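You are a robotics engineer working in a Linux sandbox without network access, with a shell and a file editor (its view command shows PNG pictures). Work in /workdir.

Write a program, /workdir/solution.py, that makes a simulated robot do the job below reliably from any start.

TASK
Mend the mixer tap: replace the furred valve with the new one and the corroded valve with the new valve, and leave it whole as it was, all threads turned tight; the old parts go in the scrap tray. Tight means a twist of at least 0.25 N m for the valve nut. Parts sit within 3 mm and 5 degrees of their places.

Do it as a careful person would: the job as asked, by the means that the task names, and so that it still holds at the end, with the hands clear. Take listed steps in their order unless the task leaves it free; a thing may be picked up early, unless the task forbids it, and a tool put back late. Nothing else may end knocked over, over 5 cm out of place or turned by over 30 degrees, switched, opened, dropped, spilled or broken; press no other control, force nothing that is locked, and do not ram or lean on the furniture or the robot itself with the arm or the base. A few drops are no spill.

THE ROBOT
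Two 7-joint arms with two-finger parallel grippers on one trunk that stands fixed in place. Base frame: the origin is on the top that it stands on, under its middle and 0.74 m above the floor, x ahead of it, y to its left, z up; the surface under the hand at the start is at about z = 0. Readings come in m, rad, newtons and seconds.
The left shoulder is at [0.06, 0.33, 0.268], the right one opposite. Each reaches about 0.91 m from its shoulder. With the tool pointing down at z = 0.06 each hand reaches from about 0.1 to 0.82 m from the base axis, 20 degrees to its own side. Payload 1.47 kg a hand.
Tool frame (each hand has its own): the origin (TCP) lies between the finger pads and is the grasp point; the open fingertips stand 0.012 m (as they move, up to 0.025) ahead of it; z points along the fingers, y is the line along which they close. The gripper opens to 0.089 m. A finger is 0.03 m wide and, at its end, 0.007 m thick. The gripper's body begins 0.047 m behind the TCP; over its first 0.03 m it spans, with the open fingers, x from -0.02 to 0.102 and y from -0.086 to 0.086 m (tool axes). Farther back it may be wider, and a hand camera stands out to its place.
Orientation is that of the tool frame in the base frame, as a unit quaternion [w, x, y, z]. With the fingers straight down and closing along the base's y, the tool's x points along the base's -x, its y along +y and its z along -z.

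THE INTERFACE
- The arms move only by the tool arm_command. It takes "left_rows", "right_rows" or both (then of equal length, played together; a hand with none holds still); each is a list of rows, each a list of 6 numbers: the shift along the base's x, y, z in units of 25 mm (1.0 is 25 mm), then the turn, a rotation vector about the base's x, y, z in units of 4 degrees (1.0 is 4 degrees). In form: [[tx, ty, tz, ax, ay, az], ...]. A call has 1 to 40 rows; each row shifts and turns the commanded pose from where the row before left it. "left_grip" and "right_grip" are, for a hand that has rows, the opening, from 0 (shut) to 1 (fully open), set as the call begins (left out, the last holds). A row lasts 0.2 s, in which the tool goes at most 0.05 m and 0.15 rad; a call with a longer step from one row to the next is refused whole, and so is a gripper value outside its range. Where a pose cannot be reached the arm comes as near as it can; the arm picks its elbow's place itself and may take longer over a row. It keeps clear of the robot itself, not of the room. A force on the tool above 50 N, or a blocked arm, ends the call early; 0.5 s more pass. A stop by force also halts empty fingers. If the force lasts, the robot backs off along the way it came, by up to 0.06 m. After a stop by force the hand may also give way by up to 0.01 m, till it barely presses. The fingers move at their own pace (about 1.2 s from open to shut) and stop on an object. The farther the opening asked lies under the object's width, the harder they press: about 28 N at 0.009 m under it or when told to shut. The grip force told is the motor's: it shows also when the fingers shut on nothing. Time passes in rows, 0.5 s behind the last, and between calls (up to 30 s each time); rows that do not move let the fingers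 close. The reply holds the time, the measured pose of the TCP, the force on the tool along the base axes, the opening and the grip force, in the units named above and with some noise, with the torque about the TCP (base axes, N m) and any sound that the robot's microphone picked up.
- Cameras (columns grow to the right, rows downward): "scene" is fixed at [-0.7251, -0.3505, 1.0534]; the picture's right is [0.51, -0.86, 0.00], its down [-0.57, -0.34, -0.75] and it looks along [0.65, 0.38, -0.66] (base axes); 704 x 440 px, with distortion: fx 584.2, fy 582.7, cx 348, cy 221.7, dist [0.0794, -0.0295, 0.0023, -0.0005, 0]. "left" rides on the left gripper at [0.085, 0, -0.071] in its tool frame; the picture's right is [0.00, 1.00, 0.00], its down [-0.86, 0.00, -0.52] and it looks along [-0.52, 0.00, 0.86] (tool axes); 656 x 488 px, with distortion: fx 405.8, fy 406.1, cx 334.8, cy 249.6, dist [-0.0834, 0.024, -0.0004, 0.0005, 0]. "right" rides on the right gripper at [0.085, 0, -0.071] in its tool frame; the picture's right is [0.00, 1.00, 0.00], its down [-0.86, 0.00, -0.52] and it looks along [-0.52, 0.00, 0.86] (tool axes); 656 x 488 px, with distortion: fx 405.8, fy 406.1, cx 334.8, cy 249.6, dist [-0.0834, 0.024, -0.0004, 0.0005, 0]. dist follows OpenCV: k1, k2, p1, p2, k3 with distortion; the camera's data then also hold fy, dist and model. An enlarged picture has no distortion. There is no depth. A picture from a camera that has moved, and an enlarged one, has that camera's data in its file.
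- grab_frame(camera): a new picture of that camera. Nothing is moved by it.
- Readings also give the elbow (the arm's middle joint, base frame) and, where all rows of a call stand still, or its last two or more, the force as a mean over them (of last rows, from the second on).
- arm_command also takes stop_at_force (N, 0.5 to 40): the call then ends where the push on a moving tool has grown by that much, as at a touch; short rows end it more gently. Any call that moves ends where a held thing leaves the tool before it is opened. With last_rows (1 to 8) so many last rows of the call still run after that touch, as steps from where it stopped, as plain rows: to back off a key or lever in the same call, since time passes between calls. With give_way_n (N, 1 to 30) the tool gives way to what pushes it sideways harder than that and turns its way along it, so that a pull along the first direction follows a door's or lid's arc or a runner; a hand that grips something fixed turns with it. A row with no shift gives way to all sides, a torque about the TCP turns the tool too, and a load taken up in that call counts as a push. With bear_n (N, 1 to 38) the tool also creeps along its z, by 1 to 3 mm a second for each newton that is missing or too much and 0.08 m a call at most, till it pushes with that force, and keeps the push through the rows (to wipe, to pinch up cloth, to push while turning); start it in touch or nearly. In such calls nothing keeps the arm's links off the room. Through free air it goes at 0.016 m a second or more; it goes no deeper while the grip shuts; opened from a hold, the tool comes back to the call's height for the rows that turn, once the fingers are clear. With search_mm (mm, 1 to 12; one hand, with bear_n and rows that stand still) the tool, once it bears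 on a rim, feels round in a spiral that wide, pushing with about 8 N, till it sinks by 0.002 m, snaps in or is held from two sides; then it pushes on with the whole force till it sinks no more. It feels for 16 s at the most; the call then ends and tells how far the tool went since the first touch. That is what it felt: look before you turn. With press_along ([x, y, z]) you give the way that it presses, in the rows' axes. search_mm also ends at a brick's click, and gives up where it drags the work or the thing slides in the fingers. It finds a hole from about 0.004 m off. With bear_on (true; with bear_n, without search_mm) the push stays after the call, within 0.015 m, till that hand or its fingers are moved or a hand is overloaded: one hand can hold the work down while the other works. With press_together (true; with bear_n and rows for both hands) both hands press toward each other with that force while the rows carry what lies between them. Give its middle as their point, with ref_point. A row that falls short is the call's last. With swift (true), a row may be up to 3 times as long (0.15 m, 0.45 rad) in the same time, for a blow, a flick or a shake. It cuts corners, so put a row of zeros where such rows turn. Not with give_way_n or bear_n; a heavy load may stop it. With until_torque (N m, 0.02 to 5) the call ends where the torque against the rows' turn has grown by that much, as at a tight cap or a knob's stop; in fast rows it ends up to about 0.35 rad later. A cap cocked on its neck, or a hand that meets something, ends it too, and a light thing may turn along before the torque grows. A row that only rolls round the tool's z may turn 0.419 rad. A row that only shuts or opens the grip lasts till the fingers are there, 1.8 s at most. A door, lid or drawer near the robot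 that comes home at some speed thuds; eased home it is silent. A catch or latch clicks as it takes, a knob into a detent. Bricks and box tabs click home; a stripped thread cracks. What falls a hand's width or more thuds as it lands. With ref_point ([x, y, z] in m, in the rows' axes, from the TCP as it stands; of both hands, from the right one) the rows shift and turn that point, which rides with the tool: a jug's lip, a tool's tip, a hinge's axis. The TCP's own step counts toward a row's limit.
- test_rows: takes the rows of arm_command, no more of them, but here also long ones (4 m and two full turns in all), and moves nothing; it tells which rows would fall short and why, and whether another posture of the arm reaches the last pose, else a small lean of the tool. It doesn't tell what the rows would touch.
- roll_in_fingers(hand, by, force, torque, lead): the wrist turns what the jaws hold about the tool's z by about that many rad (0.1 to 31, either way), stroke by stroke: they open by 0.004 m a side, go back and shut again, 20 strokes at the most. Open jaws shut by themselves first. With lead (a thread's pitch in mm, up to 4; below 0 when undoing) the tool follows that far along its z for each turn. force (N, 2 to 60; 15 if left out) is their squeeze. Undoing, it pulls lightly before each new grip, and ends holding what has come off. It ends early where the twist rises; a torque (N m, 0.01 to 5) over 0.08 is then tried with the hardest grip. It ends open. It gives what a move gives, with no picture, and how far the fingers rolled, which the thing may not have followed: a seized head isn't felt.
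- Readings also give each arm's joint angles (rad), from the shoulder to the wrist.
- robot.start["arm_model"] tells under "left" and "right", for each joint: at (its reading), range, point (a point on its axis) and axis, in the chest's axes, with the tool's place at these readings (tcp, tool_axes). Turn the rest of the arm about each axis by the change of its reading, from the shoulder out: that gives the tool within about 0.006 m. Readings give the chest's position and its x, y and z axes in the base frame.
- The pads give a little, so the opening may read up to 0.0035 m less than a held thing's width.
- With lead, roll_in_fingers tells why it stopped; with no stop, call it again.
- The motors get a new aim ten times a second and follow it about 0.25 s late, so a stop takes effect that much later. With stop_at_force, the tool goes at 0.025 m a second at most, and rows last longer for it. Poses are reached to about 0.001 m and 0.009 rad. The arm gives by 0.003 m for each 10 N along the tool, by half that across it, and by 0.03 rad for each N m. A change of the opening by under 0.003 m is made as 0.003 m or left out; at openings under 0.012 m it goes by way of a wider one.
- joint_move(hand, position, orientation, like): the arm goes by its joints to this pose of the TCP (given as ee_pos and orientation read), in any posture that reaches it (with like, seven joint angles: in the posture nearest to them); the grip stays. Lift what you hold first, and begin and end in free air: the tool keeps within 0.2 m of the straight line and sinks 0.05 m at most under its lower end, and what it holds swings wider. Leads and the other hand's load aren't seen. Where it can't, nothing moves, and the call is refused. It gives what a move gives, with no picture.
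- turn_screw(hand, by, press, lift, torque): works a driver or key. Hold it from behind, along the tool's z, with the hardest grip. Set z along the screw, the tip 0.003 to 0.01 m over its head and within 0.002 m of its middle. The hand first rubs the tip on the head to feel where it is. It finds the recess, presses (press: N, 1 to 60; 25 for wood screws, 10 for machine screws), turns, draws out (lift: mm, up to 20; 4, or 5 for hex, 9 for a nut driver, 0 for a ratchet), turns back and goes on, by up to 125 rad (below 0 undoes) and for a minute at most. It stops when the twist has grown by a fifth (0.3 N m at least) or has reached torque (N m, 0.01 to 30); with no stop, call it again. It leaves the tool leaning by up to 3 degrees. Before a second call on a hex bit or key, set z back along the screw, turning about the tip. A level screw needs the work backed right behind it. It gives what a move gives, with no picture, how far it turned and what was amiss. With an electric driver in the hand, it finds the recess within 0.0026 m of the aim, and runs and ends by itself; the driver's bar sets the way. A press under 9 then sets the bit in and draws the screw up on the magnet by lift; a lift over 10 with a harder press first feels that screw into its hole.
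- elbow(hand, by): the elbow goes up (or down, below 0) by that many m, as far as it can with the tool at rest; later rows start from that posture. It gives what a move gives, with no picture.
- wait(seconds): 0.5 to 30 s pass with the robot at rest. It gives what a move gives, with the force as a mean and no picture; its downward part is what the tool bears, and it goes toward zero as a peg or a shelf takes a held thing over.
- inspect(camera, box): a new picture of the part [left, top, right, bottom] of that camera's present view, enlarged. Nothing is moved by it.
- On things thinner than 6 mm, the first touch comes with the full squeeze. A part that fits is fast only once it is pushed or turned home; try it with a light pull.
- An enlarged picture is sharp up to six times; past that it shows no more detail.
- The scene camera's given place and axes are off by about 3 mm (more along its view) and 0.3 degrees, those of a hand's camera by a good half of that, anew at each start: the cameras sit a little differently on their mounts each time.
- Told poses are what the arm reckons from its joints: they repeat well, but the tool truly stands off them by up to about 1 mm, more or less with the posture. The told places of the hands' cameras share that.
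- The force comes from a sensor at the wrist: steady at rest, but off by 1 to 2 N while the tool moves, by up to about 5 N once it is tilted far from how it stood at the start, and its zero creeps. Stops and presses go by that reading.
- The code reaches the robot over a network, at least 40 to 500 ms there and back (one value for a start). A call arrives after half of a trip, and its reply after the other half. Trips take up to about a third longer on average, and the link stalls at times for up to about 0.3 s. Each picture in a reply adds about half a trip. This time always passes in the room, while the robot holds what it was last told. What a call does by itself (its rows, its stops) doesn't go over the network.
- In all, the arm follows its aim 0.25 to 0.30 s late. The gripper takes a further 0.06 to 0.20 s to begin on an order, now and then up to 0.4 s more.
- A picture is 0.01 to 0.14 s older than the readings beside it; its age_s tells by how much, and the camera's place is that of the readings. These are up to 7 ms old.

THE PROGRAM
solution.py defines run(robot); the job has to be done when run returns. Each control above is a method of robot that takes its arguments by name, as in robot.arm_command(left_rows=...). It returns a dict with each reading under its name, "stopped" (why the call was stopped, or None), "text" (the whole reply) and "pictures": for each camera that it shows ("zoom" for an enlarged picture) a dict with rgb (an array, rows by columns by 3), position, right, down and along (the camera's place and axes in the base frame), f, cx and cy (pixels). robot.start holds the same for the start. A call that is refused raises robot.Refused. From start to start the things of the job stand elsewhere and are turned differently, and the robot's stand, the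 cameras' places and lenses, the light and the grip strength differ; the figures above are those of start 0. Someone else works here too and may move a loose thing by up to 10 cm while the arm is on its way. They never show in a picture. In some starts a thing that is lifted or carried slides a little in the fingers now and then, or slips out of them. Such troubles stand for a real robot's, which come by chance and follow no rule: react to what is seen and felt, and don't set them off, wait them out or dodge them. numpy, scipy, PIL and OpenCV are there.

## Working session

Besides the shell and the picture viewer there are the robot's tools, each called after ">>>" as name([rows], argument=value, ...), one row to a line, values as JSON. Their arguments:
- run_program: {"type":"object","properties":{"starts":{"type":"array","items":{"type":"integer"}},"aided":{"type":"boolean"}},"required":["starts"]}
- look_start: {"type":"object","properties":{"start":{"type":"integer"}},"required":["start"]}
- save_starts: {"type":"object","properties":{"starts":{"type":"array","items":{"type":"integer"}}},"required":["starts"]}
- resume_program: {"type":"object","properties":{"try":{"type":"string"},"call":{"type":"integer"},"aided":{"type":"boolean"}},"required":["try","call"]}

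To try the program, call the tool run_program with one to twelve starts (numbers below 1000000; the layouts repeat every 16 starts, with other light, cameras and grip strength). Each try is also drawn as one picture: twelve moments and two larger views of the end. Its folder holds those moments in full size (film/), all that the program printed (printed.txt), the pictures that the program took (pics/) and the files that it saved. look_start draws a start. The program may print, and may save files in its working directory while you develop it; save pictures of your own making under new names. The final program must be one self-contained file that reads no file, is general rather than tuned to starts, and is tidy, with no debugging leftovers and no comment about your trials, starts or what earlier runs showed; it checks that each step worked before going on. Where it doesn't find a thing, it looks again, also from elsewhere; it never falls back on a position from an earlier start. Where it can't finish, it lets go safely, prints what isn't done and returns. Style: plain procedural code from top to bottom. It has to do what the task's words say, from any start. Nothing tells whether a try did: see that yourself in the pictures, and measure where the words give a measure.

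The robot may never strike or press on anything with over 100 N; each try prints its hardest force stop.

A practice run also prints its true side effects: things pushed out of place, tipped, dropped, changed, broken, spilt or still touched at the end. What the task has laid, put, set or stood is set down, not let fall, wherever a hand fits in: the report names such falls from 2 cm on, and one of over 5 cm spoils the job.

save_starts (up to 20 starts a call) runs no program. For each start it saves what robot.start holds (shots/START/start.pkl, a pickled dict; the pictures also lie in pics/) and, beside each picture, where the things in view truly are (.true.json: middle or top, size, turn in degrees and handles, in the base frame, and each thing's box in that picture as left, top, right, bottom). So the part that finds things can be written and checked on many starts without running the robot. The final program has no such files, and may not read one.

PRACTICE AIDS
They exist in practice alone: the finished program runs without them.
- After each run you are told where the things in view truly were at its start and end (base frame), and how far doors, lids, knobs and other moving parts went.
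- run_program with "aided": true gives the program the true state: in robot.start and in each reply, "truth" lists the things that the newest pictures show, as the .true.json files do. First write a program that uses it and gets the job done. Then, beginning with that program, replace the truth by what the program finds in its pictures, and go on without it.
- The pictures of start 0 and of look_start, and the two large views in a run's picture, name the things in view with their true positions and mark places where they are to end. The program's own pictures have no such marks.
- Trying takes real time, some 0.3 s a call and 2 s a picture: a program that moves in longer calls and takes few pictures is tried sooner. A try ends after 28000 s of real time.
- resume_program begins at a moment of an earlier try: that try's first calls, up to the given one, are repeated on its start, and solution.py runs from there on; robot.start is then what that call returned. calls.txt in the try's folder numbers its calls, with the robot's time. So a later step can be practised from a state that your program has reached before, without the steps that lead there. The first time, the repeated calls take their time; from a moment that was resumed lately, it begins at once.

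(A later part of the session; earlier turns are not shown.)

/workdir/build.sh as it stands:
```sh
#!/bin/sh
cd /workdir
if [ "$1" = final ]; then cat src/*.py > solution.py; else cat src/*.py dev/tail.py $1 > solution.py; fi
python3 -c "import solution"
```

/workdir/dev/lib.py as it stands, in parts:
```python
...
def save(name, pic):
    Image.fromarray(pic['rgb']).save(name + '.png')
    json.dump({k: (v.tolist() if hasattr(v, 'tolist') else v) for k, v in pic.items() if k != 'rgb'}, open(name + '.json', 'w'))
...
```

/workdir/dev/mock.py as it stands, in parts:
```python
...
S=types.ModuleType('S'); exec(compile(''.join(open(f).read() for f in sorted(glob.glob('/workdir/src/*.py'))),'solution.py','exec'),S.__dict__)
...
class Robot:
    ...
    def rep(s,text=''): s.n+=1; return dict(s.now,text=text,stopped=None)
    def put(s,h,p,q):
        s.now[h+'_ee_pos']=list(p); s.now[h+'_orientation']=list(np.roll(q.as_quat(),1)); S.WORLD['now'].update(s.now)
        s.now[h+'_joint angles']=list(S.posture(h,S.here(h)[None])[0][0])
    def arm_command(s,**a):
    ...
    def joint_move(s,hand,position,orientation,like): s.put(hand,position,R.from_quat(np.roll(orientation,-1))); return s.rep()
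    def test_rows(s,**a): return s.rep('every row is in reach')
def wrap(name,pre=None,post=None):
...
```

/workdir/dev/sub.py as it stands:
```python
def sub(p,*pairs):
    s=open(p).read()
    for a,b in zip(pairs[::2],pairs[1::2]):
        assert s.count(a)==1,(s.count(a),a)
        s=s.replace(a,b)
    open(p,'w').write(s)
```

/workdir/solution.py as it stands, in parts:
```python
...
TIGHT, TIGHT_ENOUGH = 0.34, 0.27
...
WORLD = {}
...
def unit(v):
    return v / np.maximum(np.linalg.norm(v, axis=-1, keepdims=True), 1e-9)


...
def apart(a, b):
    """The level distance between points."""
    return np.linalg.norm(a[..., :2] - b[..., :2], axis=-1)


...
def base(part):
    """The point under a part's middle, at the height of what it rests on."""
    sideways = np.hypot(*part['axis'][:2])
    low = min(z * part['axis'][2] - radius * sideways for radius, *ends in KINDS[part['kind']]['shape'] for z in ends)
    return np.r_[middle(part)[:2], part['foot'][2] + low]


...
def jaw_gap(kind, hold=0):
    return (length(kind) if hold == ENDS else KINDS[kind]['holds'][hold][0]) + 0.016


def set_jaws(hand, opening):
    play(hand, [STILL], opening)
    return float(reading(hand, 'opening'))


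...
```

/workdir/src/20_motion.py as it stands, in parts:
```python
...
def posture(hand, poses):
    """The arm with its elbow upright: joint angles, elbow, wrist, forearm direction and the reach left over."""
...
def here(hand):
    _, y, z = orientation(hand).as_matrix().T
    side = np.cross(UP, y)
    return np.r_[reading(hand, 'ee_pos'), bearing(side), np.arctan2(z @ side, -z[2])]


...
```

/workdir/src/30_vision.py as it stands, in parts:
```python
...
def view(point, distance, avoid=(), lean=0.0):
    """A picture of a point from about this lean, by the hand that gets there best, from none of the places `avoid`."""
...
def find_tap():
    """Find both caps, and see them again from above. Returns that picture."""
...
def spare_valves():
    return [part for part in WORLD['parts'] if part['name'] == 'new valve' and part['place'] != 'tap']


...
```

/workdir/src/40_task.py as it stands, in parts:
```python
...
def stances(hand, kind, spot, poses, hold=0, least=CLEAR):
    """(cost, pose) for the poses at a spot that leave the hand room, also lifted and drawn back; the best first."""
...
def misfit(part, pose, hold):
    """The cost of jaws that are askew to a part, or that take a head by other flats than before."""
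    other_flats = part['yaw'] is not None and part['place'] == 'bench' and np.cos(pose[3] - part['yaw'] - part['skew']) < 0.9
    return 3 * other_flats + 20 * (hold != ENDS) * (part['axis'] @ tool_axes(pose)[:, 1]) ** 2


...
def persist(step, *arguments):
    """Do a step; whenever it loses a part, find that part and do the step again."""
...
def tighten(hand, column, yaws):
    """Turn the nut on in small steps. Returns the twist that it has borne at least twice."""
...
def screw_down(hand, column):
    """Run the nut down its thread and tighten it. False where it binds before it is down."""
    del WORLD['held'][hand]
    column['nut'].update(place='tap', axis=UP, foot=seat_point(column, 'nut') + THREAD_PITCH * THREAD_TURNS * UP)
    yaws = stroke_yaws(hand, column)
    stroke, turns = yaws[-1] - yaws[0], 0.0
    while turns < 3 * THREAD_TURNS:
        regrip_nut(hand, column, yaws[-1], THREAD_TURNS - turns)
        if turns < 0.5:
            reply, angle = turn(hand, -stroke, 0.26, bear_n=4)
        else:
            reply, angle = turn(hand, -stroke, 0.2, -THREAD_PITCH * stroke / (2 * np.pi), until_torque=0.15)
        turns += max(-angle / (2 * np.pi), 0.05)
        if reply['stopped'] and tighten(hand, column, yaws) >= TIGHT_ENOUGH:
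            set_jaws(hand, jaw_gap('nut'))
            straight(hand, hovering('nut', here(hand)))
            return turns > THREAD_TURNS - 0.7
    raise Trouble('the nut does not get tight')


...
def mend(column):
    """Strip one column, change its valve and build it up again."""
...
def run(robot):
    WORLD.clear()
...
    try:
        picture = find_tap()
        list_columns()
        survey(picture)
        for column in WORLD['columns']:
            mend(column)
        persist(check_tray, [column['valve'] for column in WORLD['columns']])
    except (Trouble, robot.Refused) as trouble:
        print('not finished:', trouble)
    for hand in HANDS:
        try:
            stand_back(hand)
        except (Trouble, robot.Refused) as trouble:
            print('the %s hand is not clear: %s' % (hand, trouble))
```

```bash
cd /workdir/dev && python3 - <<'E'
from sub import sub
sub('mock.py',"        s.now[h+'_joint angles']=list(S.posture(h,S.here(h)[None])[0][0])","        P=S.posture(h,S.here(h)[None]); s.now[h+'_joint angles']=list(P[0][0]); s.now[h+'_elbow']=list(P[1][0])",
"    def test_rows","    def elbow(s,hand,by): s.now[hand+'_elbow']=list(S.posture(hand,S.here(hand)[None])[1][0]); return s.rep()\n    def test_rows")
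E
(python3 mock.py 2 3 > /tmp/m1.txt 2>&1 & python3 mock.py 4 7 > /tmp/m2.txt 2>&1; wait); cat /tmp/m1.txt /tmp/m2.txt | sed -e 's/ ->\[[^]]*\]//g; s/hot //g; s/cold //g; s/ s0//g' | cut -c1-420; ls ../runs | sed 's/.*start//' | sort -n | uniq | awk '{printf "%s(%d) ", $1, $1%16}'
```

```text
== 2 | head r c0 | shroud r c1 stroke 286 | valve r c2 (28,0,0) | new valve r c6 | nut r c0 | shroud r c0 | head r c0 | head r c0 | shroud r c0 stroke 286 | valve r c2 (28,0,0) | new valve r c2 | nut r c0 | shroud r c0 | head r c0
  calls 268 rows 1756 22 s

== 3 | head r c0 | shroud r c0 stroke 286 | valve r c0 | new valve r c8 | nut r c0 | shroud r c0 | head r c0 | head l c0 | shroud l c0 stroke 286 | valve r c1 | new valve l c0 | nut l c0 | shroud l c0 | head l c0
  calls 309 rows 1857 23 s

== 4 | head r c0 | shroud r c0 stroke 286 | valve l c0 | new valve r c0 | nut r c1 | shroud r c0 | head r c0 | head l c0 | shroud l c0 stroke 286 | valve l c1 | new valve l c0 | nut l c0 | shroud l c0 | head l c0
  calls 318 rows 1985 29 s

== 7 | head l c0 | shroud l c1 stroke 286 | valve l c1 (15,0,0) | new valve l c1 | nut l c0 | shroud l c0 | head l c0 | head l c0 | shroud l c0 stroke 184 | valve r c2 (28,0,0) | new valve r c8 s1 (-15,0,0) | new valve l c0 | nut l c0 | shroud l c0 | head l c0
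  calls 339 rows 2088 30 s
0(0) 1(1) 2(2) 3(3) 4(4) 5(5) 7(7) 8(8) 9(9) 10(10) 12(12) 13(13) 14(14) 16(0) 17(1) 19(3) 20(4) 21(5) 22(6) 23(7) 25(9) 26(10) 28(12) 29(13) 30(14) 32(0) 33(1) 34(2) 39(7) 40(8) 41(9) 42(10) 43(11) 47(15) 48(0) 49(1) 53(5) 55(7) 58(10) 64(0) 65(1) 66(2) 96(0) 97(1) 98(2) 99(3) 100(4) 103(7) 104(8) 105(9) 106(10) 108(12) 109(13) 110(14) 
```

```bash
cd /workdir && cat > /tmp/e.py <<'E'
import sys; sys.path.insert(0,'dev'); from sub import sub
sub('src/40_task.py',
"""        if reply['stopped'] and tighten(hand, column, yaws) >= TIGHT_ENOUGH:
            set_jaws(hand, jaw_gap('nut'))
""","""        borne = tighten(hand, column, yaws) if reply['stopped'] else 0.0
        if borne >= TIGHT_ENOUGH:
            print('the %s bears %.2f N m after %.1f turns' % (column['nut']['name'], borne, turns))
            set_jaws(hand, jaw_gap('nut'))
""",
"""        persist(check_tray, [column['valve'] for column in WORLD['columns']])
""","""        persist(check_tray, [column['valve'] for column in WORLD['columns']])
        print('the tap is mended')
""")
E
python3 /tmp/e.py; ./build.sh final; python3 -m pyflakes solution.py 2>&1 | head; awk 'length>125{print FILENAME": "FNR": "length}' solution.py; python3 - <<'E'
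import re,ast
s=open('/workdir/solution.py').read(); t=ast.parse(s)
names=[n.name for n in t.body if isinstance(n,(ast.FunctionDef,ast.ClassDef))]+[x.id for n in t.body if isinstance(n,ast.Assign) for tt in n.targets for x in ast.walk(tt) if isinstance(x,ast.Name)]
print([n for n in names if len(re.findall(r'\b%s\b'%n,s))<2], [n for n in set(names) if names.count(n)>1])
E
grep -n "#" solution.py | grep -v "# ----" | cut -c1-170; grep -n -i "start\b\|trial\|truth\|open(\|pickle\|debug" solution.py | cut -c1-140; wc -l solution.py
```

```text
python3.13: No module named pyflakes
solution.py: 824: 127
solution.py: 1060: 127
solution.py: 1402: 127
solution.py: 1766: 131
[] []
18:# The robot.
33:CLEAR, SNUG = 0.003, -0.003  # least room round the balls that cover the robot; they are larger than it is
36:# The tap, and the bench round it.
51:# The parts. shape: cylinders (radius, from, to) along the axis. top: the rims that show best when it is
52:# upright. holds: where the jaws can take it, the best first, as (width, how far from the foot the pads
53:# begin). seat, entry, clear: the foot's height on the column when the part is home, when it first meets
54:# the column, and when it is free of it.
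65:ENDS = -1  # the hold that takes a lying part by its ends
66:CORE = 0.012  # from any part's foot to the middle of its thick end
69:# The map of what else stands on the bench.
73:# What the program knows: the robot, its last readings, the tap's axes, the parts and the room.
422:    start = here(hand)
423:    change = np.r_[goal[:3] - start[:3], wrap(goal[3] - start[3]), goal[4] - start[4]]
425:    return play(hand, rows_through(hand, start + np.linspace(0, change, count + 1)[1:]), **options)
852:    """Pictures to seek the tap in: those of the start, then with the hands turned, then from other places."""
853:    start = WORLD['robot'].start['pictures']
854:    yield from (prepared(start[camera]) for camera in HANDS + ('scene',))
1077:        start = here(hand)
1078:        way = max(np.linalg.norm(goal[:3] - start[:3]), 1e-6)
1080:        poses = shifted(np.tile(goal, (len(marks), 1)), marks[:, None] * (start[:3] - goal[:3]))
1103:    start, widths = here(hand), np.array([width for width, _ in KINDS[part['kind']]['holds']] + [length(part['kind'])])
1111:    straight(hand, start)
1799:    WORLD.update(robot=robot, now=dict(robot.start), parts=[], columns=[], held={}, bumps=[],
1815 solution.py
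```

```bash
cd /workdir && for n in 824 1060 1402 1766; do sed -n "${n}p" solution.py; done; tail -22 solution.py
```

```text
                + sum(np.interp(unit(eyes - point) @ unit(eye - point), [0.9, 0.92, 0.98, 1], [0, 5, 5, 50]) for eye in avoid))
            options = [(c + misfit(part, pose, hold), pose) for c, pose in stances(hand, kind, base(part), poses, hold, least)]
        picture = view(place, 0.4, [eye for at, eye in eyes if apart(at, place) < 0.1], WORLD['dice'].random() * (least < 0.2))
    new = max(spare_valves(), key=lambda valve: 1 / apart(valve['foot'], column['axis']) - 1 / apart(valve['foot'], other['axis']))
    withdraw(hand)


def run(robot):
    WORLD.clear()
    WORLD.update(robot=robot, now=dict(robot.start), parts=[], columns=[], held={}, bumps=[],
                 dice=np.random.default_rng(0), camera_error={hand: np.zeros(3) for hand in HANDS})
    try:
        picture = find_tap()
        list_columns()
        survey(picture)
        for column in WORLD['columns']:
            mend(column)
        persist(check_tray, [column['valve'] for column in WORLD['columns']])
        print('the tap is mended')
    except (Trouble, robot.Refused) as trouble:
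        print('not finished:', trouble)
    for hand in HANDS:
        try:
            stand_back(hand)
        except (Trouble, robot.Refused) as trouble:
            print('the %s hand is not clear: %s' % (hand, trouble))
```

```bash
cd /workdir && cat > /tmp/e.py <<'E'
import sys; sys.path.insert(0,'dev'); from sub import sub
sub('src/30_vision.py',
"""                + sum(np.interp(unit(eyes - point) @ unit(eye - point), [0.9, 0.92, 0.98, 1], [0, 5, 5, 50]) for eye in avoid))
""","""                + sum(np.interp(unit(eyes - point) @ unit(eye - point), [0.9, 0.92, 0.98, 1], [0, 5, 5, 50])
                      for eye in avoid))
""")
sub('src/40_task.py',
"""            options = [(c + misfit(part, pose, hold), pose) for c, pose in stances(hand, kind, base(part), poses, hold, least)]
""","""            options = [(cost + misfit(part, pose, hold), pose)
                       for cost, pose in stances(hand, kind, base(part), poses, hold, least)]
""",
"""        picture = view(place, 0.4, [eye for at, eye in eyes if apart(at, place) < 0.1], WORLD['dice'].random() * (least < 0.2))
""","""        lean = WORLD['dice'].random() * (least < 0.2)
        picture = view(place, 0.4, [eye for at, eye in eyes if apart(at, place) < 0.1], lean)
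""",
"""    new = max(spare_valves(), key=lambda valve: 1 / apart(valve['foot'], column['axis']) - 1 / apart(valve['foot'], other['axis']))
""","""    new = max(spare_valves(),
              key=lambda valve: 1 / apart(valve['foot'], column['axis']) - 1 / apart(valve['foot'], other['axis']))
""",
"""    try:
        picture = find_tap()
""","""    undone = ['the hot column', 'the cold column', 'the check of the scrap tray']
    try:
        picture = find_tap()
""",
"""            mend(column)
        persist(check""","""            mend(column)
            undone.pop(0)
        persist(check""",
"""print('not finished:', trouble)""","""print('%s; not done: %s' % (trouble, ', '.join(undone)))""")
E
python3 /tmp/e.py; ./build.sh final; cp solution.py old/final_a.py; md5sum solution.py
```

```text
c2affec1596245120f962db3ff343038  solution.py
```

>>> run_program(starts=[113,114,117,118,122,123,127,119])

```text
start 113: the program ran to its end; ended at 1196 s after 727 calls; force stops 0; side effects: none; picture: runs/040_start113/film.png
truly, at the start (base frame, m): new valve middle [0.21, 0.177, 0.033], turned -136.0 degrees; tap shroud middle [0.205, -0.11, 0.117], turned -90.0 degrees; new valve middle [0.27, -0.134, 0.033], turned -26.0 degrees; tap shroud middle [0.205, -0.29, 0.117], turned -90.0 degrees; hot tap head middle [0.205, -0.11, 0.15], turned -90.0 degrees; cold tap head middle [0.205, -0.29, 0.15], turned -90.0 degrees; tap scrap top [0.272, -0.543, 0.004], turned -95.0 degrees; valve block middle [0.205, 0.08, 0.008], turned -90.0 degrees; scrap tray middle [0.272, -0.543, 0.014], turned -95.0 degrees
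truly, at the end (base frame, m): tap shroud middle [0.206, -0.111, 0.117], turned -90.0 degrees; tap shroud middle [0.205, -0.291, 0.117], turned 136.0 degrees; hot tap head middle [0.205, -0.11, 0.15], turned -90.0 degrees; cold tap head middle [0.205, -0.29, 0.15], turned -90.0 degrees; furred valve middle [0.272, -0.543, 0.037], turned 30.0 degrees; corroded valve middle [0.276, -0.512, 0.037], turned 44.0 degrees; tap scrap top [0.272, -0.543, 0.004], turned -95.0 degrees; mixer tap leaflet middle [0.456, -0.503, 0.133], turned -89.0 degrees; scrap tray middle [0.272, -0.543, 0.014], turned -95.0 degrees
the hot nut bears 0.34 N m after 3.0 turns
the cold nut bears 0.34 N m after 3.0 turns
the tap is mended

start 114: the program ran to its end; ended at 1074 s after 582 calls; force stops 0; side effects: none; picture: runs/040_start114/film.png
truly, at the start (base frame, m): new valve middle [0.46, -0.163, 0.033], turned 24.0 degrees; tap shroud middle [0.41, -0.095, 0.117], turned 0.0 degrees; new valve middle [0.123, 0.024, 0.033], turned -13.0 degrees; tap shroud middle [0.59, -0.095, 0.117], turned 0.0 degrees; hot tap head middle [0.41, -0.095, 0.15], turned 0.0 degrees; cold tap head middle [0.59, -0.095, 0.15], turned 0.0 degrees; tap scrap top [0.835, -0.122, 0.004], turned 37.0 degrees; valve block middle [0.22, -0.095, 0.008], turned 0.0 degrees
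truly, at the end (base frame, m): new valve middle [0.41, -0.095, 0.121], turned 100.0 degrees; tap shroud middle [0.411, -0.096, 0.117], turned -59.0 degrees; new valve middle [0.589, -0.095, 0.121], turned 2.0 degrees; tap shroud middle [0.59, -0.095, 0.117], turned -59.0 degrees; hot tap head middle [0.41, -0.095, 0.15], turned 0.0 degrees; cold tap head middle [0.59, -0.095, 0.15], turned 0.0 degrees; furred valve middle [0.813, -0.139, 0.037], turned -1.0 degrees; corroded valve middle [0.861, -0.104, 0.037], turned 0.0 degrees; tap scrap top [0.835, -0.122, 0.004], turned 37.0 degrees; scrap tray middle [0.835, -0.122, 0.014], turned 37.0 degrees
the hot nut is not where it was
the hot nut bears 0.35 N m after 3.0 turns
the cold nut bears 0.38 N m after 3.0 turns
the tap is mended

start 117: the program ran to its end; ended at 1271 s after 787 calls; force stops 0; side effects: none; picture: runs/040_start117/film.png
truly, at the start (base frame, m): new valve middle [0.14, -0.198, 0.033], turned 170.0 degrees; tap shroud middle [0.41, -0.095, 0.117], turned 0.0 degrees; new valve middle [0.492, -0.224, 0.033], turned 19.0 degrees; tap shroud middle [0.59, -0.095, 0.117], turned 0.0 degrees; hot tap head middle [0.41, -0.095, 0.15], turned 0.0 degrees; cold tap head middle [0.59, -0.095, 0.15], turned 0.0 degrees; tap scrap top [0.843, -0.049, 0.004], turned -12.0 degrees; valve block middle [0.22, -0.095, 0.008], turned 0.0 degrees
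truly, at the end (base frame, m): new valve middle [0.41, -0.095, 0.121], turned 140.0 degrees; tap shroud middle [0.41, -0.095, 0.117], turned 1.0 degrees; new valve middle [0.591, -0.095, 0.121], turned 36.0 degrees; tap shroud middle [0.591, -0.095, 0.117], turned -5.0 degrees; hot tap head middle [0.41, -0.095, 0.15], turned 0.0 degrees; cold tap head middle [0.59, -0.095, 0.15], turned 0.0 degrees; furred valve middle [0.815, -0.041, 0.037], turned 125.0 degrees; corroded valve middle [0.874, -0.054, 0.037], turned -88.0 degrees; tap scrap top [0.843, -0.049, 0.004], turned -12.0 degrees; mixer tap leaflet middle [0.733, 0.217, 0.133], turned 17.0 degrees
the hot valve slipped out of the fingers
the hot valve slipped out of the fingers
the hot valve slipped out of the fingers
the hot nut bears 0.40 N m after 3.0 turns
the cold nut bears 0.40 N m after 3.0 turns
the tap is mended

start 118: the program ran to its end; ended at 903 s after 554 calls; force stops 0; side effects: none; picture: runs/040_start118/film.png
truly, at the start (base frame, m): new valve middle [0.353, -0.184, 0.033], turned 111.0 degrees; tap shroud middle [0.41, -0.095, 0.117], turned 0.0 degrees; new valve middle [0.438, -0.172, 0.033], turned -144.0 degrees; tap shroud middle [0.59, -0.095, 0.117], turned 0.0 degrees; hot tap head middle [0.41, -0.095, 0.15], turned 0.0 degrees; cold tap head middle [0.59, -0.095, 0.15], turned 0.0 degrees; tap scrap top [0.742, -0.216, 0.004], turned 15.0 degrees; valve block middle [0.22, -0.095, 0.008], turned 0.0 degrees
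truly, at the end (base frame, m): new valve middle [0.59, -0.095, 0.121], turned -145.0 degrees; tap shroud middle [0.411, -0.095, 0.117], turned -60.0 degrees; new valve middle [0.41, -0.095, 0.121], turned -70.0 degrees; tap shroud middle [0.591, -0.095, 0.117], turned -14.0 degrees; hot tap head middle [0.41, -0.095, 0.15], turned -1.0 degrees; cold tap head middle [0.59, -0.095, 0.15], turned 0.0 degrees; furred valve middle [0.74, -0.218, 0.037], turned -61.0 degrees; corroded valve middle [0.708, -0.206, 0.037], turned -30.0 degrees; tap scrap top [0.742, -0.216, 0.004], turned 15.0 degrees; mixer tap leaflet middle [0.742, 0.105, 0.133], turned 4.0 degrees; scrap tray middle [0.742, -0.216, 0.014], turned 15.0 degrees
the hot nut bears 0.36 N m after 3.0 turns
the cold nut bears 0.34 N m after 3.0 turns
the tap is mended

start 122: the program ran to its end; ended at 954 s after 575 calls; force stops 0; side effects: none; picture: runs/040_start122/film.png
truly, at the start (base frame, m): new valve middle [0.188, 0.548, 0.033], turned -4.0 degrees; tap shroud middle [0.255, 0.34, 0.117], turned -90.0 degrees; new valve middle [0.319, 0.332, 0.033], turned -114.0 degrees; tap shroud middle [0.255, 0.16, 0.117], turned -90.0 degrees; hot tap head middle [0.255, 0.34, 0.15], turned -90.0 degrees; cold tap head middle [0.255, 0.16, 0.15], turned -90.0 degrees; tap scrap top [0.154, -0.053, 0.004], turned -126.0 degrees; mixer tap leaflet middle [0.525, -0.109, 0.133], turned -78.0 degrees; scrap tray middle [0.154, -0.053, 0.014], turned -126.0 degrees
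truly, at the end (base frame, m): tap shroud middle [0.256, 0.341, 0.117], turned -90.0 degrees; tap shroud middle [0.255, 0.159, 0.117], turned -105.0 degrees; hot tap head middle [0.255, 0.34, 0.15], turned -90.0 degrees; cold tap head middle [0.255, 0.16, 0.15], turned -90.0 degrees; furred valve middle [0.154, -0.052, 0.037], turned -120.0 degrees; corroded valve middle [0.186, -0.041, 0.037], turned -164.0 degrees; tap scrap top [0.154, -0.053, 0.004], turned -126.0 degrees; mixer tap leaflet middle [0.525, -0.109, 0.133], turned -78.0 degrees; scrap tray middle [0.154, -0.053, 0.014], turned -126.0 degrees
the hot nut bears 0.40 N m after 3.0 turns
the cold nut bears 0.35 N m after 3.0 turns
the tap is mended

start 123: the program ran to its end; ended at 952 s after 560 calls; force stops 0; side effects: none; picture: runs/040_start123/film.png
truly, at the start (base frame, m): new valve middle [0.383, 0.115, 0.033], turned -102.0 degrees; tap shroud middle [0.255, -0.01, 0.117], turned -90.0 degrees; new valve middle [0.138, 0.027, 0.033], turned -93.0 degrees; tap shroud middle [0.255, -0.19, 0.117], turned -90.0 degrees; hot tap head middle [0.255, -0.01, 0.15], turned -90.0 degrees; cold tap head middle [0.255, -0.19, 0.15], turned -90.0 degrees; tap scrap top [0.229, -0.377, 0.004], turned -74.0 degrees; mixer tap leaflet middle [0.571, -0.347, 0.133], turned -78.0 degrees; valve block middle [0.255, 0.18, 0.008], turned -90.0 degrees
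truly, at the end (base frame, m): tap shroud middle [0.255, -0.009, 0.117], turned -90.0 degrees; tap shroud middle [0.256, -0.191, 0.117], turned -45.0 degrees; hot tap head middle [0.255, -0.01, 0.15], turned -90.0 degrees; cold tap head middle [0.255, -0.19, 0.15], turned -89.0 degrees; furred valve middle [0.229, -0.377, 0.037], turned -150.0 degrees; corroded valve middle [0.239, -0.344, 0.037], turned -120.0 degrees; tap scrap top [0.229, -0.377, 0.004], turned -74.0 degrees; mixer tap leaflet middle [0.571, -0.347, 0.133], turned -78.0 degrees; scrap tray middle [0.229, -0.377, 0.014], turned -74.0 degrees
the hot nut bears 0.35 N m after 3.0 turns
the cold nut bears 0.36 N m after 3.0 turns
the cold head was not between the fingers
the tap is mended

start 127: the program ran to its end; ended at 1097 s after 593 calls; force stops 0; side effects: none; picture: runs/040_start127/film.png
truly, at the start (base frame, m): new valve middle [0.389, 0.373, 0.033], turned -77.0 degrees; tap shroud middle [0.255, 0.04, 0.117], turned -90.0 degrees; new valve middle [0.371, 0.014, 0.033], turned -151.0 degrees; tap shroud middle [0.255, -0.14, 0.117], turned -90.0 degrees; hot tap head middle [0.255, 0.04, 0.15], turned -90.0 degrees; cold tap head middle [0.255, -0.14, 0.15], turned -90.0 degrees; tap scrap top [0.267, -0.338, 0.004], turned -57.0 degrees; valve block middle [0.255, 0.23, 0.008], turned -90.0 degrees
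truly, at the end (base frame, m): tap shroud middle [0.255, 0.041, 0.117], turned -75.0 degrees; tap shroud middle [0.256, -0.14, 0.117], turned -75.0 degrees; hot tap head middle [0.255, 0.04, 0.15], turned -90.0 degrees; cold tap head middle [0.255, -0.14, 0.15], turned -90.0 degrees; furred valve middle [0.252, -0.311, 0.037], turned -45.0 degrees; corroded valve middle [0.284, -0.365, 0.037], turned 16.0 degrees; tap scrap top [0.267, -0.338, 0.004], turned -57.0 degrees; mixer tap leaflet middle [0.525, -0.381, 0.133], turned -108.0 degrees
the new valve was not between the fingers
the hot nut bears 0.43 N m after 3.0 turns
the cold nut bears 0.37 N m after 3.0 turns
the tap is mended

start 119: the program ran to its end; ended at 1206 s after 717 calls; force stops 0; side effects: none; picture: runs/040_start119/film.png
truly, at the start (base frame, m): new valve middle [0.024, 0.218, 0.033], turned -25.0 degrees; tap shroud middle [0.205, -0.01, 0.117], turned -90.0 degrees; tap shroud middle [0.205, -0.19, 0.117], turned -90.0 degrees; hot tap head middle [0.205, -0.01, 0.15], turned -90.0 degrees; cold tap head middle [0.205, -0.19, 0.15], turned -90.0 degrees; tap scrap top [0.198, -0.394, 0.004], turned -111.0 degrees; mixer tap leaflet middle [0.452, -0.417, 0.133], turned -80.0 degrees; scrap tray middle [0.198, -0.394, 0.014], turned -111.0 degrees
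truly, at the end (base frame, m): tap shroud middle [0.205, -0.009, 0.117], turned -86.0 degrees; tap shroud middle [0.205, -0.191, 0.117], turned -91.0 degrees; hot tap head middle [0.205, -0.01, 0.15], turned -90.0 degrees; cold tap head middle [0.205, -0.19, 0.15], turned -90.0 degrees; furred valve middle [0.207, -0.37, 0.037], turned -120.0 degrees; corroded valve middle [0.189, -0.422, 0.037], turned -136.0 degrees; tap scrap top [0.198, -0.394, 0.004], turned -111.0 degrees; mixer tap leaflet middle [0.452, -0.417, 0.133], turned -80.0 degrees; scrap tray middle [0.198, -0.394, 0.014], turned -111.0 degrees; valve block middle [0.205, 0.18, 0.008], turned -90.0 degrees
the hot nut bears 0.35 N m after 3.0 turns
the hot head slipped out of the fingers
the hot head was not between the fingers
the hot head was not between the fingers
the cold nut bears 0.36 N m after 3.0 turns
the tap is mended
```

```bash
cd /workdir && md5sum solution.py old/final_a.py && python3 - <<'E'
from PIL import Image, ImageDraw
import glob
fs=sorted(glob.glob('runs/040_start*/film.png')); print(fs)
sheet=Image.new('RGB',(1280,1600))
for i,f in enumerate(fs):
    im=Image.open(f).convert('RGB').crop((0,600,640,1000)); ImageDraw.Draw(im).text((5,5),f.split('/')[1],fill='white')
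    sheet.paste(im,(i%2*640,i//2*400))
sheet.save('/tmp/ends040.png')
E
ls runs/040_start119 runs/040_start119/pics | head -20
```

```text
c2affec1596245120f962db3ff343038  solution.py
c2affec1596245120f962db3ff343038  old/final_a.py
['runs/040_start113/film.png', 'runs/040_start114/film.png', 'runs/040_start117/film.png', 'runs/040_start118/film.png', 'runs/040_start119/film.png', 'runs/040_start122/film.png', 'runs/040_start123/film.png', 'runs/040_start127/film.png']
runs/040_start119:
calls.txt
film
film.png
pics
printed.txt
solution.py

runs/040_start119/pics:
000_left.json
000_left.png
000_right.json
000_right.png
000_scene.json
000_scene.png
012_left.json
012_left.png
015_left.json
015_left.png
023_left.json
```

View /tmp/ends040.png

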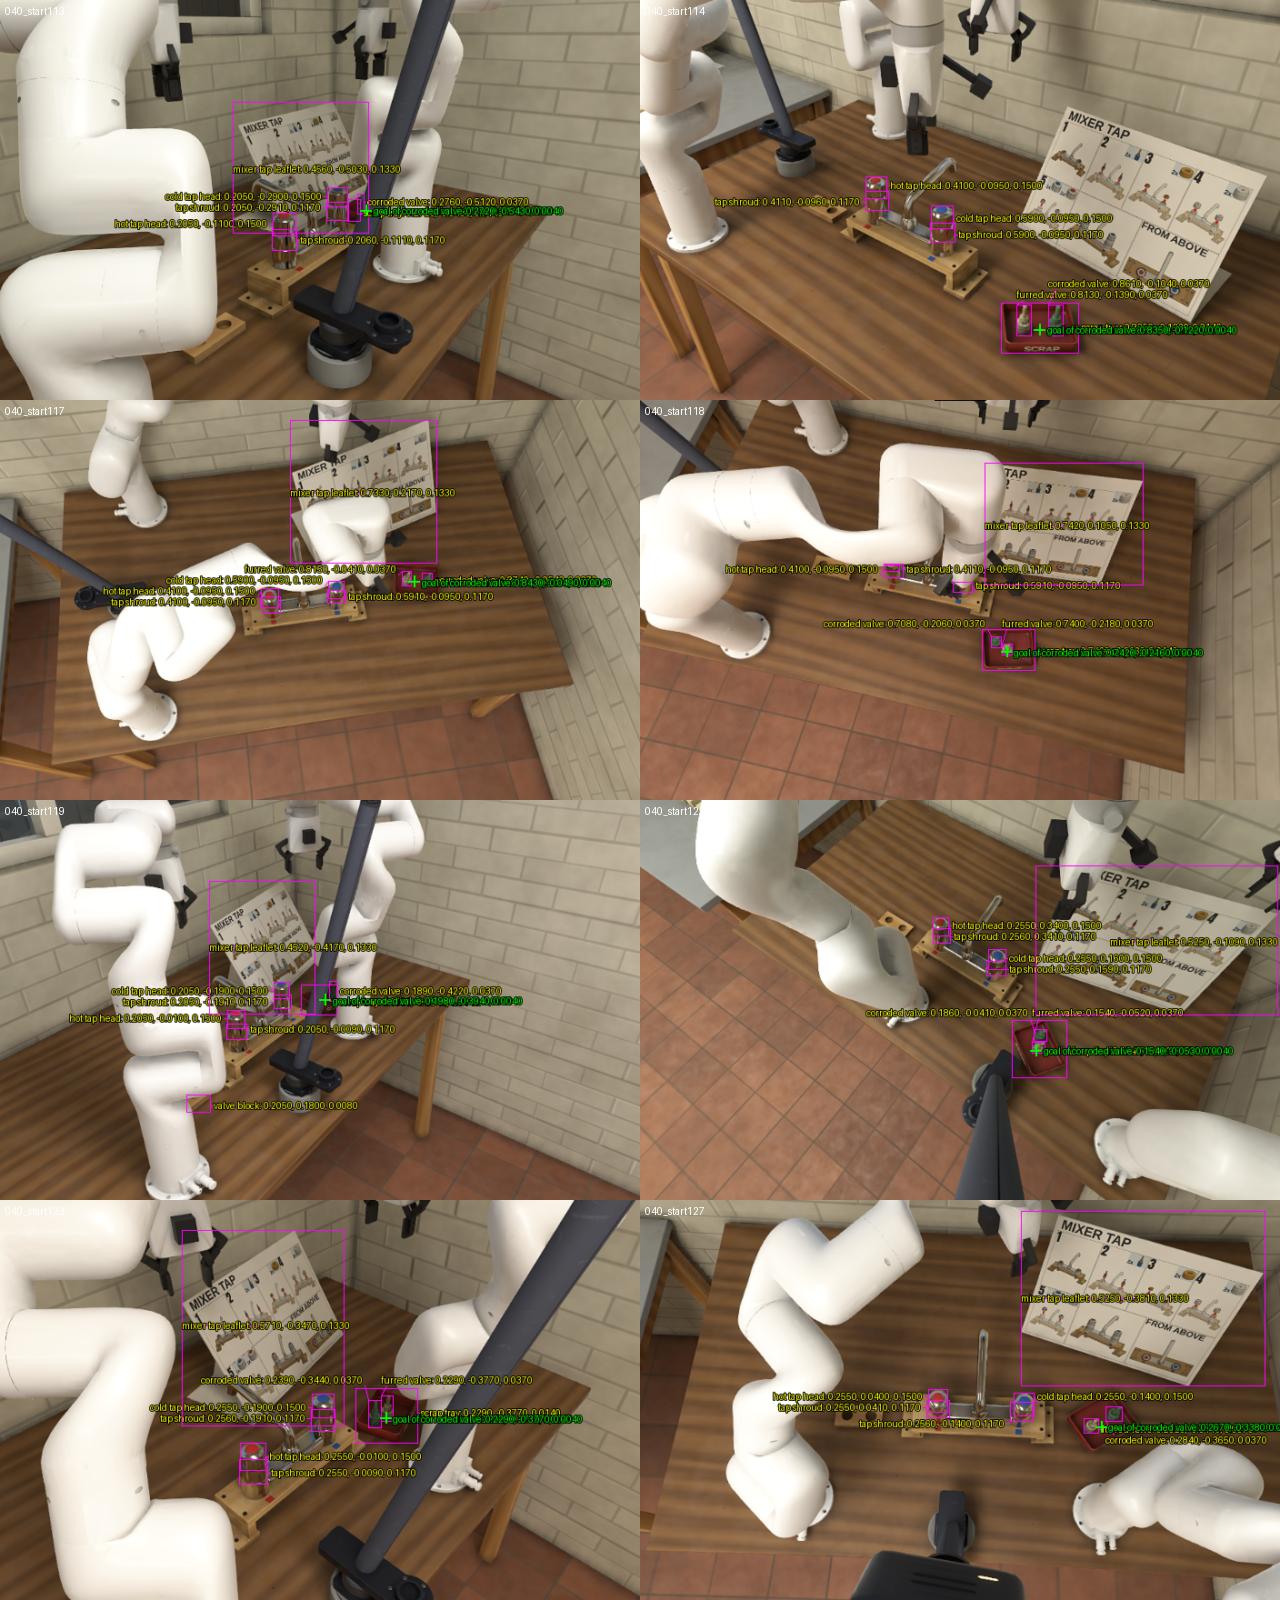

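>>> run_program(starts=[112,115,116,120,121,124,125,126])

```text
start 112: the program ran to its end; ended at 1605 s after 824 calls; force stops 0; side effects: none; picture: runs/041_start112/film.png
truly, at the start (base frame, m): new valve middle [0.258, 0.363, 0.033], turned -178.0 degrees; tap shroud middle [0.155, 0.19, 0.117], turned -90.0 degrees; new valve middle [0.263, 0.54, 0.033], turned 106.0 degrees; tap shroud middle [0.155, 0.01, 0.117], turned -90.0 degrees; hot tap head middle [0.155, 0.19, 0.15], turned -90.0 degrees; cold tap head middle [0.155, 0.01, 0.15], turned -90.0 degrees; tap scrap top [0.058, -0.142, 0.004], turned -56.0 degrees; mixer tap leaflet middle [0.439, -0.085, 0.133], turned -104.0 degrees; valve block middle [0.155, 0.38, 0.008], turned -90.0 degrees
truly, at the end (base frame, m): tap shroud middle [0.155, 0.191, 0.117], turned -93.0 degrees; new valve middle [0.155, 0.01, 0.121], turned 91.0 degrees; tap shroud middle [0.154, 0.011, 0.117], turned -90.0 degrees; hot tap head middle [0.155, 0.19, 0.15], turned -90.0 degrees; valve nut middle [0.155, 0.01, 0.111], turned -169.0 degrees; cold tap head middle [0.155, 0.01, 0.15], turned -90.0 degrees; furred valve middle [0.06, -0.142, 0.037], turned -135.0 degrees; corroded valve middle [0.055, -0.105, 0.037], turned -104.0 degrees; tap scrap top [0.058, -0.142, 0.004], turned -56.0 degrees; mixer tap leaflet middle [0.439, -0.085, 0.133], turned -104.0 degrees; scrap tray middle [0.058, -0.142, 0.014], turned -56.0 degrees
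the hot nut bears 0.44 N m after 3.0 turns
the hot shroud was not between the fingers
the cold nut bears 0.37 N m after 3.0 turns
the tap is mended

start 115: the program ran to its end; ended at 975 s after 534 calls; force stops 0; side effects: none; picture: runs/041_start115/film.png
truly, at the start (base frame, m): new valve middle [0.479, 0.264, 0.033], turned -43.0 degrees; tap shroud middle [0.255, 0.04, 0.117], turned -90.0 degrees; new valve middle [0.181, 0.001, 0.033], turned -31.0 degrees; tap shroud middle [0.255, -0.14, 0.117], turned -90.0 degrees; hot tap head middle [0.255, 0.04, 0.15], turned -90.0 degrees; cold tap head middle [0.255, -0.14, 0.15], turned -90.0 degrees; tap scrap top [0.312, -0.349, 0.004], turned -73.0 degrees; scrap tray middle [0.312, -0.349, 0.014], turned -73.0 degrees; valve block middle [0.255, 0.23, 0.008], turned -90.0 degrees; mixer tap leaflet middle [0.665, -0.302, 0.133], turned -87.0 degrees
truly, at the end (base frame, m): tap shroud middle [0.255, 0.041, 0.117], turned -89.0 degrees; tap shroud middle [0.255, -0.141, 0.117], turned -104.0 degrees; hot tap head middle [0.255, 0.04, 0.15], turned -89.0 degrees; cold tap head middle [0.255, -0.14, 0.15], turned -90.0 degrees; furred valve middle [0.31, -0.349, 0.037], turned -135.0 degrees; corroded valve middle [0.32, -0.313, 0.037], turned -28.0 degrees; tap scrap top [0.312, -0.349, 0.004], turned -73.0 degrees; mixer tap leaflet middle [0.665, -0.302, 0.133], turned -87.0 degrees
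the hot nut bears 0.44 N m after 3.0 turns
the cold nut bears 0.39 N m after 3.0 turns
the tap is mended

start 116: the program ran to its end; ended at 1116 s after 602 calls; force stops 0; side effects: none; picture: runs/041_start116/film.png
truly, at the start (base frame, m): new valve middle [0.372, 0.209, 0.033], turned 41.0 degrees; tap shroud middle [0.255, 0.14, 0.117], turned -90.0 degrees; new valve middle [0.15, 0.153, 0.033], turned -176.0 degrees; tap shroud middle [0.255, -0.04, 0.117], turned -90.0 degrees; hot tap head middle [0.255, 0.14, 0.15], turned -90.0 degrees; cold tap head middle [0.255, -0.04, 0.15], turned -90.0 degrees; tap scrap top [0.228, -0.24, 0.004], turned -121.0 degrees; mixer tap leaflet middle [0.565, -0.228, 0.133], turned -93.0 degrees; valve block middle [0.255, 0.33, 0.008], turned -90.0 degrees; scrap tray middle [0.228, -0.24, 0.014], turned -121.0 degrees
truly, at the end (base frame, m): tap shroud middle [0.256, -0.041, 0.117], turned -90.0 degrees; hot tap head middle [0.255, 0.14, 0.15], turned -89.0 degrees; cold tap head middle [0.255, -0.04, 0.15], turned -90.0 degrees; furred valve middle [0.229, -0.241, 0.037], turned -108.0 degrees; corroded valve middle [0.26, -0.224, 0.037], turned 1.0 degrees; tap scrap top [0.228, -0.24, 0.004], turned -121.0 degrees; mixer tap leaflet middle [0.565, -0.228, 0.133], turned -93.0 degrees
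the hot nut bears 0.34 N m after 3.0 turns
the cold nut bears 0.40 N m after 3.0 turns
the tap is mended

start 120: the program ran to its end; ended at 936 s after 563 calls; force stops 0; side effects: none; picture: runs/041_start120/film.png
truly, at the start (base frame, m): new valve middle [0.394, 0.155, 0.033], turned 125.0 degrees; tap shroud middle [0.255, -0.01, 0.117], turned -90.0 degrees; new valve middle [0.362, 0.042, 0.033], turned 29.0 degrees; tap shroud middle [0.255, -0.19, 0.117], turned -90.0 degrees; hot tap head middle [0.255, -0.01, 0.15], turned -90.0 degrees; cold tap head middle [0.255, -0.19, 0.15], turned -90.0 degrees; tap scrap top [0.285, -0.394, 0.004], turned -82.0 degrees; mixer tap leaflet middle [0.534, -0.324, 0.133], turned -103.0 degrees
truly, at the end (base frame, m): tap shroud middle [0.254, -0.009, 0.117], turned -89.0 degrees; tap shroud middle [0.255, -0.19, 0.117], turned -104.0 degrees; hot tap head middle [0.255, -0.01, 0.15], turned -90.0 degrees; cold tap head middle [0.255, -0.19, 0.15], turned -90.0 degrees; furred valve middle [0.286, -0.395, 0.037], turned 45.0 degrees; corroded valve middle [0.298, -0.363, 0.037], turned -30.0 degrees; mixer tap leaflet middle [0.534, -0.324, 0.133], turned -103.0 degrees
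the hot nut bears 0.36 N m after 3.0 turns
the cold nut bears 0.41 N m after 3.0 turns
the tap is mended

start 121: the program ran to its end; ended at 1260 s after 652 calls; force stops 0; side effects: none; picture: runs/041_start121/film.png
truly, at the start (base frame, m): new valve middle [0.093, 0.231, 0.033], turned -122.0 degrees; tap shroud middle [0.255, 0.14, 0.117], turned -90.0 degrees; new valve middle [0.123, 0.119, 0.033], turned 74.0 degrees; tap shroud middle [0.255, -0.04, 0.117], turned -90.0 degrees; hot tap head middle [0.255, 0.14, 0.15], turned -90.0 degrees; cold tap head middle [0.255, -0.04, 0.15], turned -90.0 degrees; tap scrap top [0.132, -0.177, 0.004], turned -81.0 degrees; mixer tap leaflet middle [0.563, -0.177, 0.133], turned -105.0 degrees; valve block middle [0.255, 0.33, 0.008], turned -90.0 degrees
truly, at the end (base frame, m): tap shroud middle [0.255, 0.141, 0.117], turned -90.0 degrees; tap shroud middle [0.256, -0.039, 0.117], turned -109.0 degrees; hot tap head middle [0.255, 0.14, 0.15], turned -90.0 degrees; cold tap head middle [0.255, -0.04, 0.15], turned -90.0 degrees; furred valve middle [0.131, -0.18, 0.037], turned -76.0 degrees; corroded valve middle [0.147, -0.145, 0.037], turned -136.0 degrees; tap scrap top [0.132, -0.177, 0.004], turned -81.0 degrees; mixer tap leaflet middle [0.563, -0.177, 0.133], turned -105.0 degrees
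the hot nut bears 0.40 N m after 3.0 turns
the cold nut bears 0.37 N m after 3.0 turns
the tap is mended

start 124: the program ran to its end; ended at 1180 s after 581 calls; force stops 0; side effects: none; picture: runs/041_start124/film.png
truly, at the start (base frame, m): new valve middle [0.117, 0.006, 0.033], turned -113.0 degrees; tap shroud middle [0.255, 0.09, 0.117], turned -90.0 degrees; new valve middle [0.13, 0.19, 0.033], turned -138.0 degrees; tap shroud middle [0.255, -0.09, 0.117], turned -90.0 degrees; hot tap head middle [0.255, 0.09, 0.15], turned -90.0 degrees; cold tap head middle [0.255, -0.09, 0.15], turned -90.0 degrees; tap scrap top [0.223, -0.298, 0.004], turned -99.0 degrees; mixer tap leaflet middle [0.549, -0.311, 0.133], turned -93.0 degrees
truly, at the end (base frame, m): tap shroud middle [0.255, 0.091, 0.117], turned -105.0 degrees; tap shroud middle [0.255, -0.09, 0.117], turned -105.0 degrees; hot tap head middle [0.255, 0.09, 0.15], turned -90.0 degrees; cold tap head middle [0.255, -0.09, 0.15], turned -90.0 degrees; furred valve middle [0.224, -0.296, 0.037], turned -1.0 degrees; corroded valve middle [0.212, -0.263, 0.037], turned -105.0 degrees; tap scrap top [0.223, -0.298, 0.004], turned -99.0 degrees; mixer tap leaflet middle [0.549, -0.311, 0.133], turned -93.0 degrees
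the hot nut bears 0.34 N m after 3.0 turns
the cold nut bears 0.38 N m after 3.0 turns
the tap is mended

start 125: the program ran to its end; ended at 957 s after 552 calls; force stops 0; side effects: none; picture: runs/041_start125/film.png
truly, at the start (base frame, m): new valve middle [0.287, 0.278, 0.033], turned -124.0 degrees; tap shroud middle [0.255, 0.04, 0.117], turned -90.0 degrees; new valve middle [0.34, 0.135, 0.033], turned -66.0 degrees; tap shroud middle [0.255, -0.14, 0.117], turned -90.0 degrees; hot tap head middle [0.255, 0.04, 0.15], turned -90.0 degrees; cold tap head middle [0.255, -0.14, 0.15], turned -90.0 degrees; tap scrap top [0.219, -0.345, 0.004], turned -116.0 degrees; mixer tap leaflet middle [0.622, -0.288, 0.133], turned -78.0 degrees; scrap tray middle [0.219, -0.345, 0.014], turned -116.0 degrees
truly, at the end (base frame, m): tap shroud middle [0.255, 0.041, 0.117], turned -90.0 degrees; tap shroud middle [0.255, -0.139, 0.117], turned -76.0 degrees; hot tap head middle [0.255, 0.04, 0.15], turned -89.0 degrees; cold tap head middle [0.255, -0.14, 0.15], turned -90.0 degrees; furred valve middle [0.221, -0.342, 0.037], turned -16.0 degrees; corroded valve middle [0.216, -0.309, 0.037], turned -122.0 degrees; tap scrap top [0.219, -0.345, 0.004], turned -116.0 degrees; mixer tap leaflet middle [0.622, -0.288, 0.133], turned -78.0 degrees
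the hot nut bears 0.35 N m after 3.0 turns
the cold nut bears 0.34 N m after 3.0 turns
the tap is mended

start 126: the program ran to its end; ended at 1248 s after 725 calls; force stops 0; side effects: none; picture: runs/041_start126/film.png
truly, at the start (base frame, m): new valve middle [0.276, 0.345, 0.033], turned 49.0 degrees; tap shroud middle [0.255, 0.19, 0.117], turned -90.0 degrees; new valve middle [0.345, 0.36, 0.033], turned 4.0 degrees; tap shroud middle [0.255, 0.01, 0.117], turned -90.0 degrees; hot tap head middle [0.255, 0.19, 0.15], turned -90.0 degrees; cold tap head middle [0.255, 0.01, 0.15], turned -90.0 degrees; tap scrap top [0.279, -0.183, 0.004], turned -85.0 degrees; mixer tap leaflet middle [0.569, -0.153, 0.133], turned -81.0 degrees; valve block middle [0.359, 0.433, 0.008], turned -78.0 degrees; scrap tray middle [0.279, -0.183, 0.014], turned -85.0 degrees
truly, at the end (base frame, m): tap shroud middle [0.255, 0.191, 0.117], turned -89.0 degrees; tap shroud middle [0.255, 0.01, 0.117], turned -105.0 degrees; hot tap head middle [0.255, 0.19, 0.15], turned -90.0 degrees; cold tap head middle [0.255, 0.01, 0.15], turned -92.0 degrees; furred valve middle [0.282, -0.213, 0.037], turned 167.0 degrees; corroded valve middle [0.259, -0.154, 0.037], turned -90.0 degrees; tap scrap top [0.279, -0.183, 0.004], turned -85.0 degrees; mixer tap leaflet middle [0.569, -0.153, 0.133], turned -81.0 degrees; scrap tray middle [0.279, -0.183, 0.014], turned -85.0 degrees
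the hot nut bears 0.34 N m after 3.0 turns
the hot shroud slipped out of the fingers
the cold head slipped out of the fingers
the cold nut slipped out of the fingers
the cold nut slipped out of the fingers
the cold nut bears 0.35 N m after 3.0 turns
the hot valve is not seen in the tray
the tap is mended
```

```bash
cd /workdir && python3 - <<'E'
from PIL import Image, ImageDraw
import glob
fs=sorted(glob.glob('runs/041_start*/film.png'))
sheet=Image.new('RGB',(1280,1600))
for i,f in enumerate(fs):
    im=Image.open(f).convert('RGB').crop((0,600,640,1000)); ImageDraw.Draw(im).text((5,5),f.split('/')[1],fill='white')
    sheet.paste(im,(i%2*640,i//2*400))
sheet.save('/tmp/ends041.png')
E
ls runs/041_start116/film; ls runs/041_start116/pics/*.png | tail -14 | xargs -n1 basename | tr '\n' ' '; echo; ls runs/041_start126/pics/*.png | tail -14 | xargs -n1 basename | tr '\n' ' '
```

```text
00_0s.png
01_35s.png
02_69s.png
03_123s.png
04_182s.png
05_260s.png
06_369s.png
07_517s.png
08_675s.png
09_840s.png
10_982s.png
11_1116s.png
386_left.png 389_left.png 392_left.png 395_left.png 412_left.png 436_left.png 481_left.png 500_left.png 514_left.png 518_left.png 537_left.png 602_left.png 620_left.png 655_left.png 
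565_left.png 576_right.png 587_left.png 618_left.png 629_left.png 677_left.png 694_left.png 739_left.png 742_left.png 750_left.png 755_left.png 759_left.png 769_left.png 779_left.png 
```

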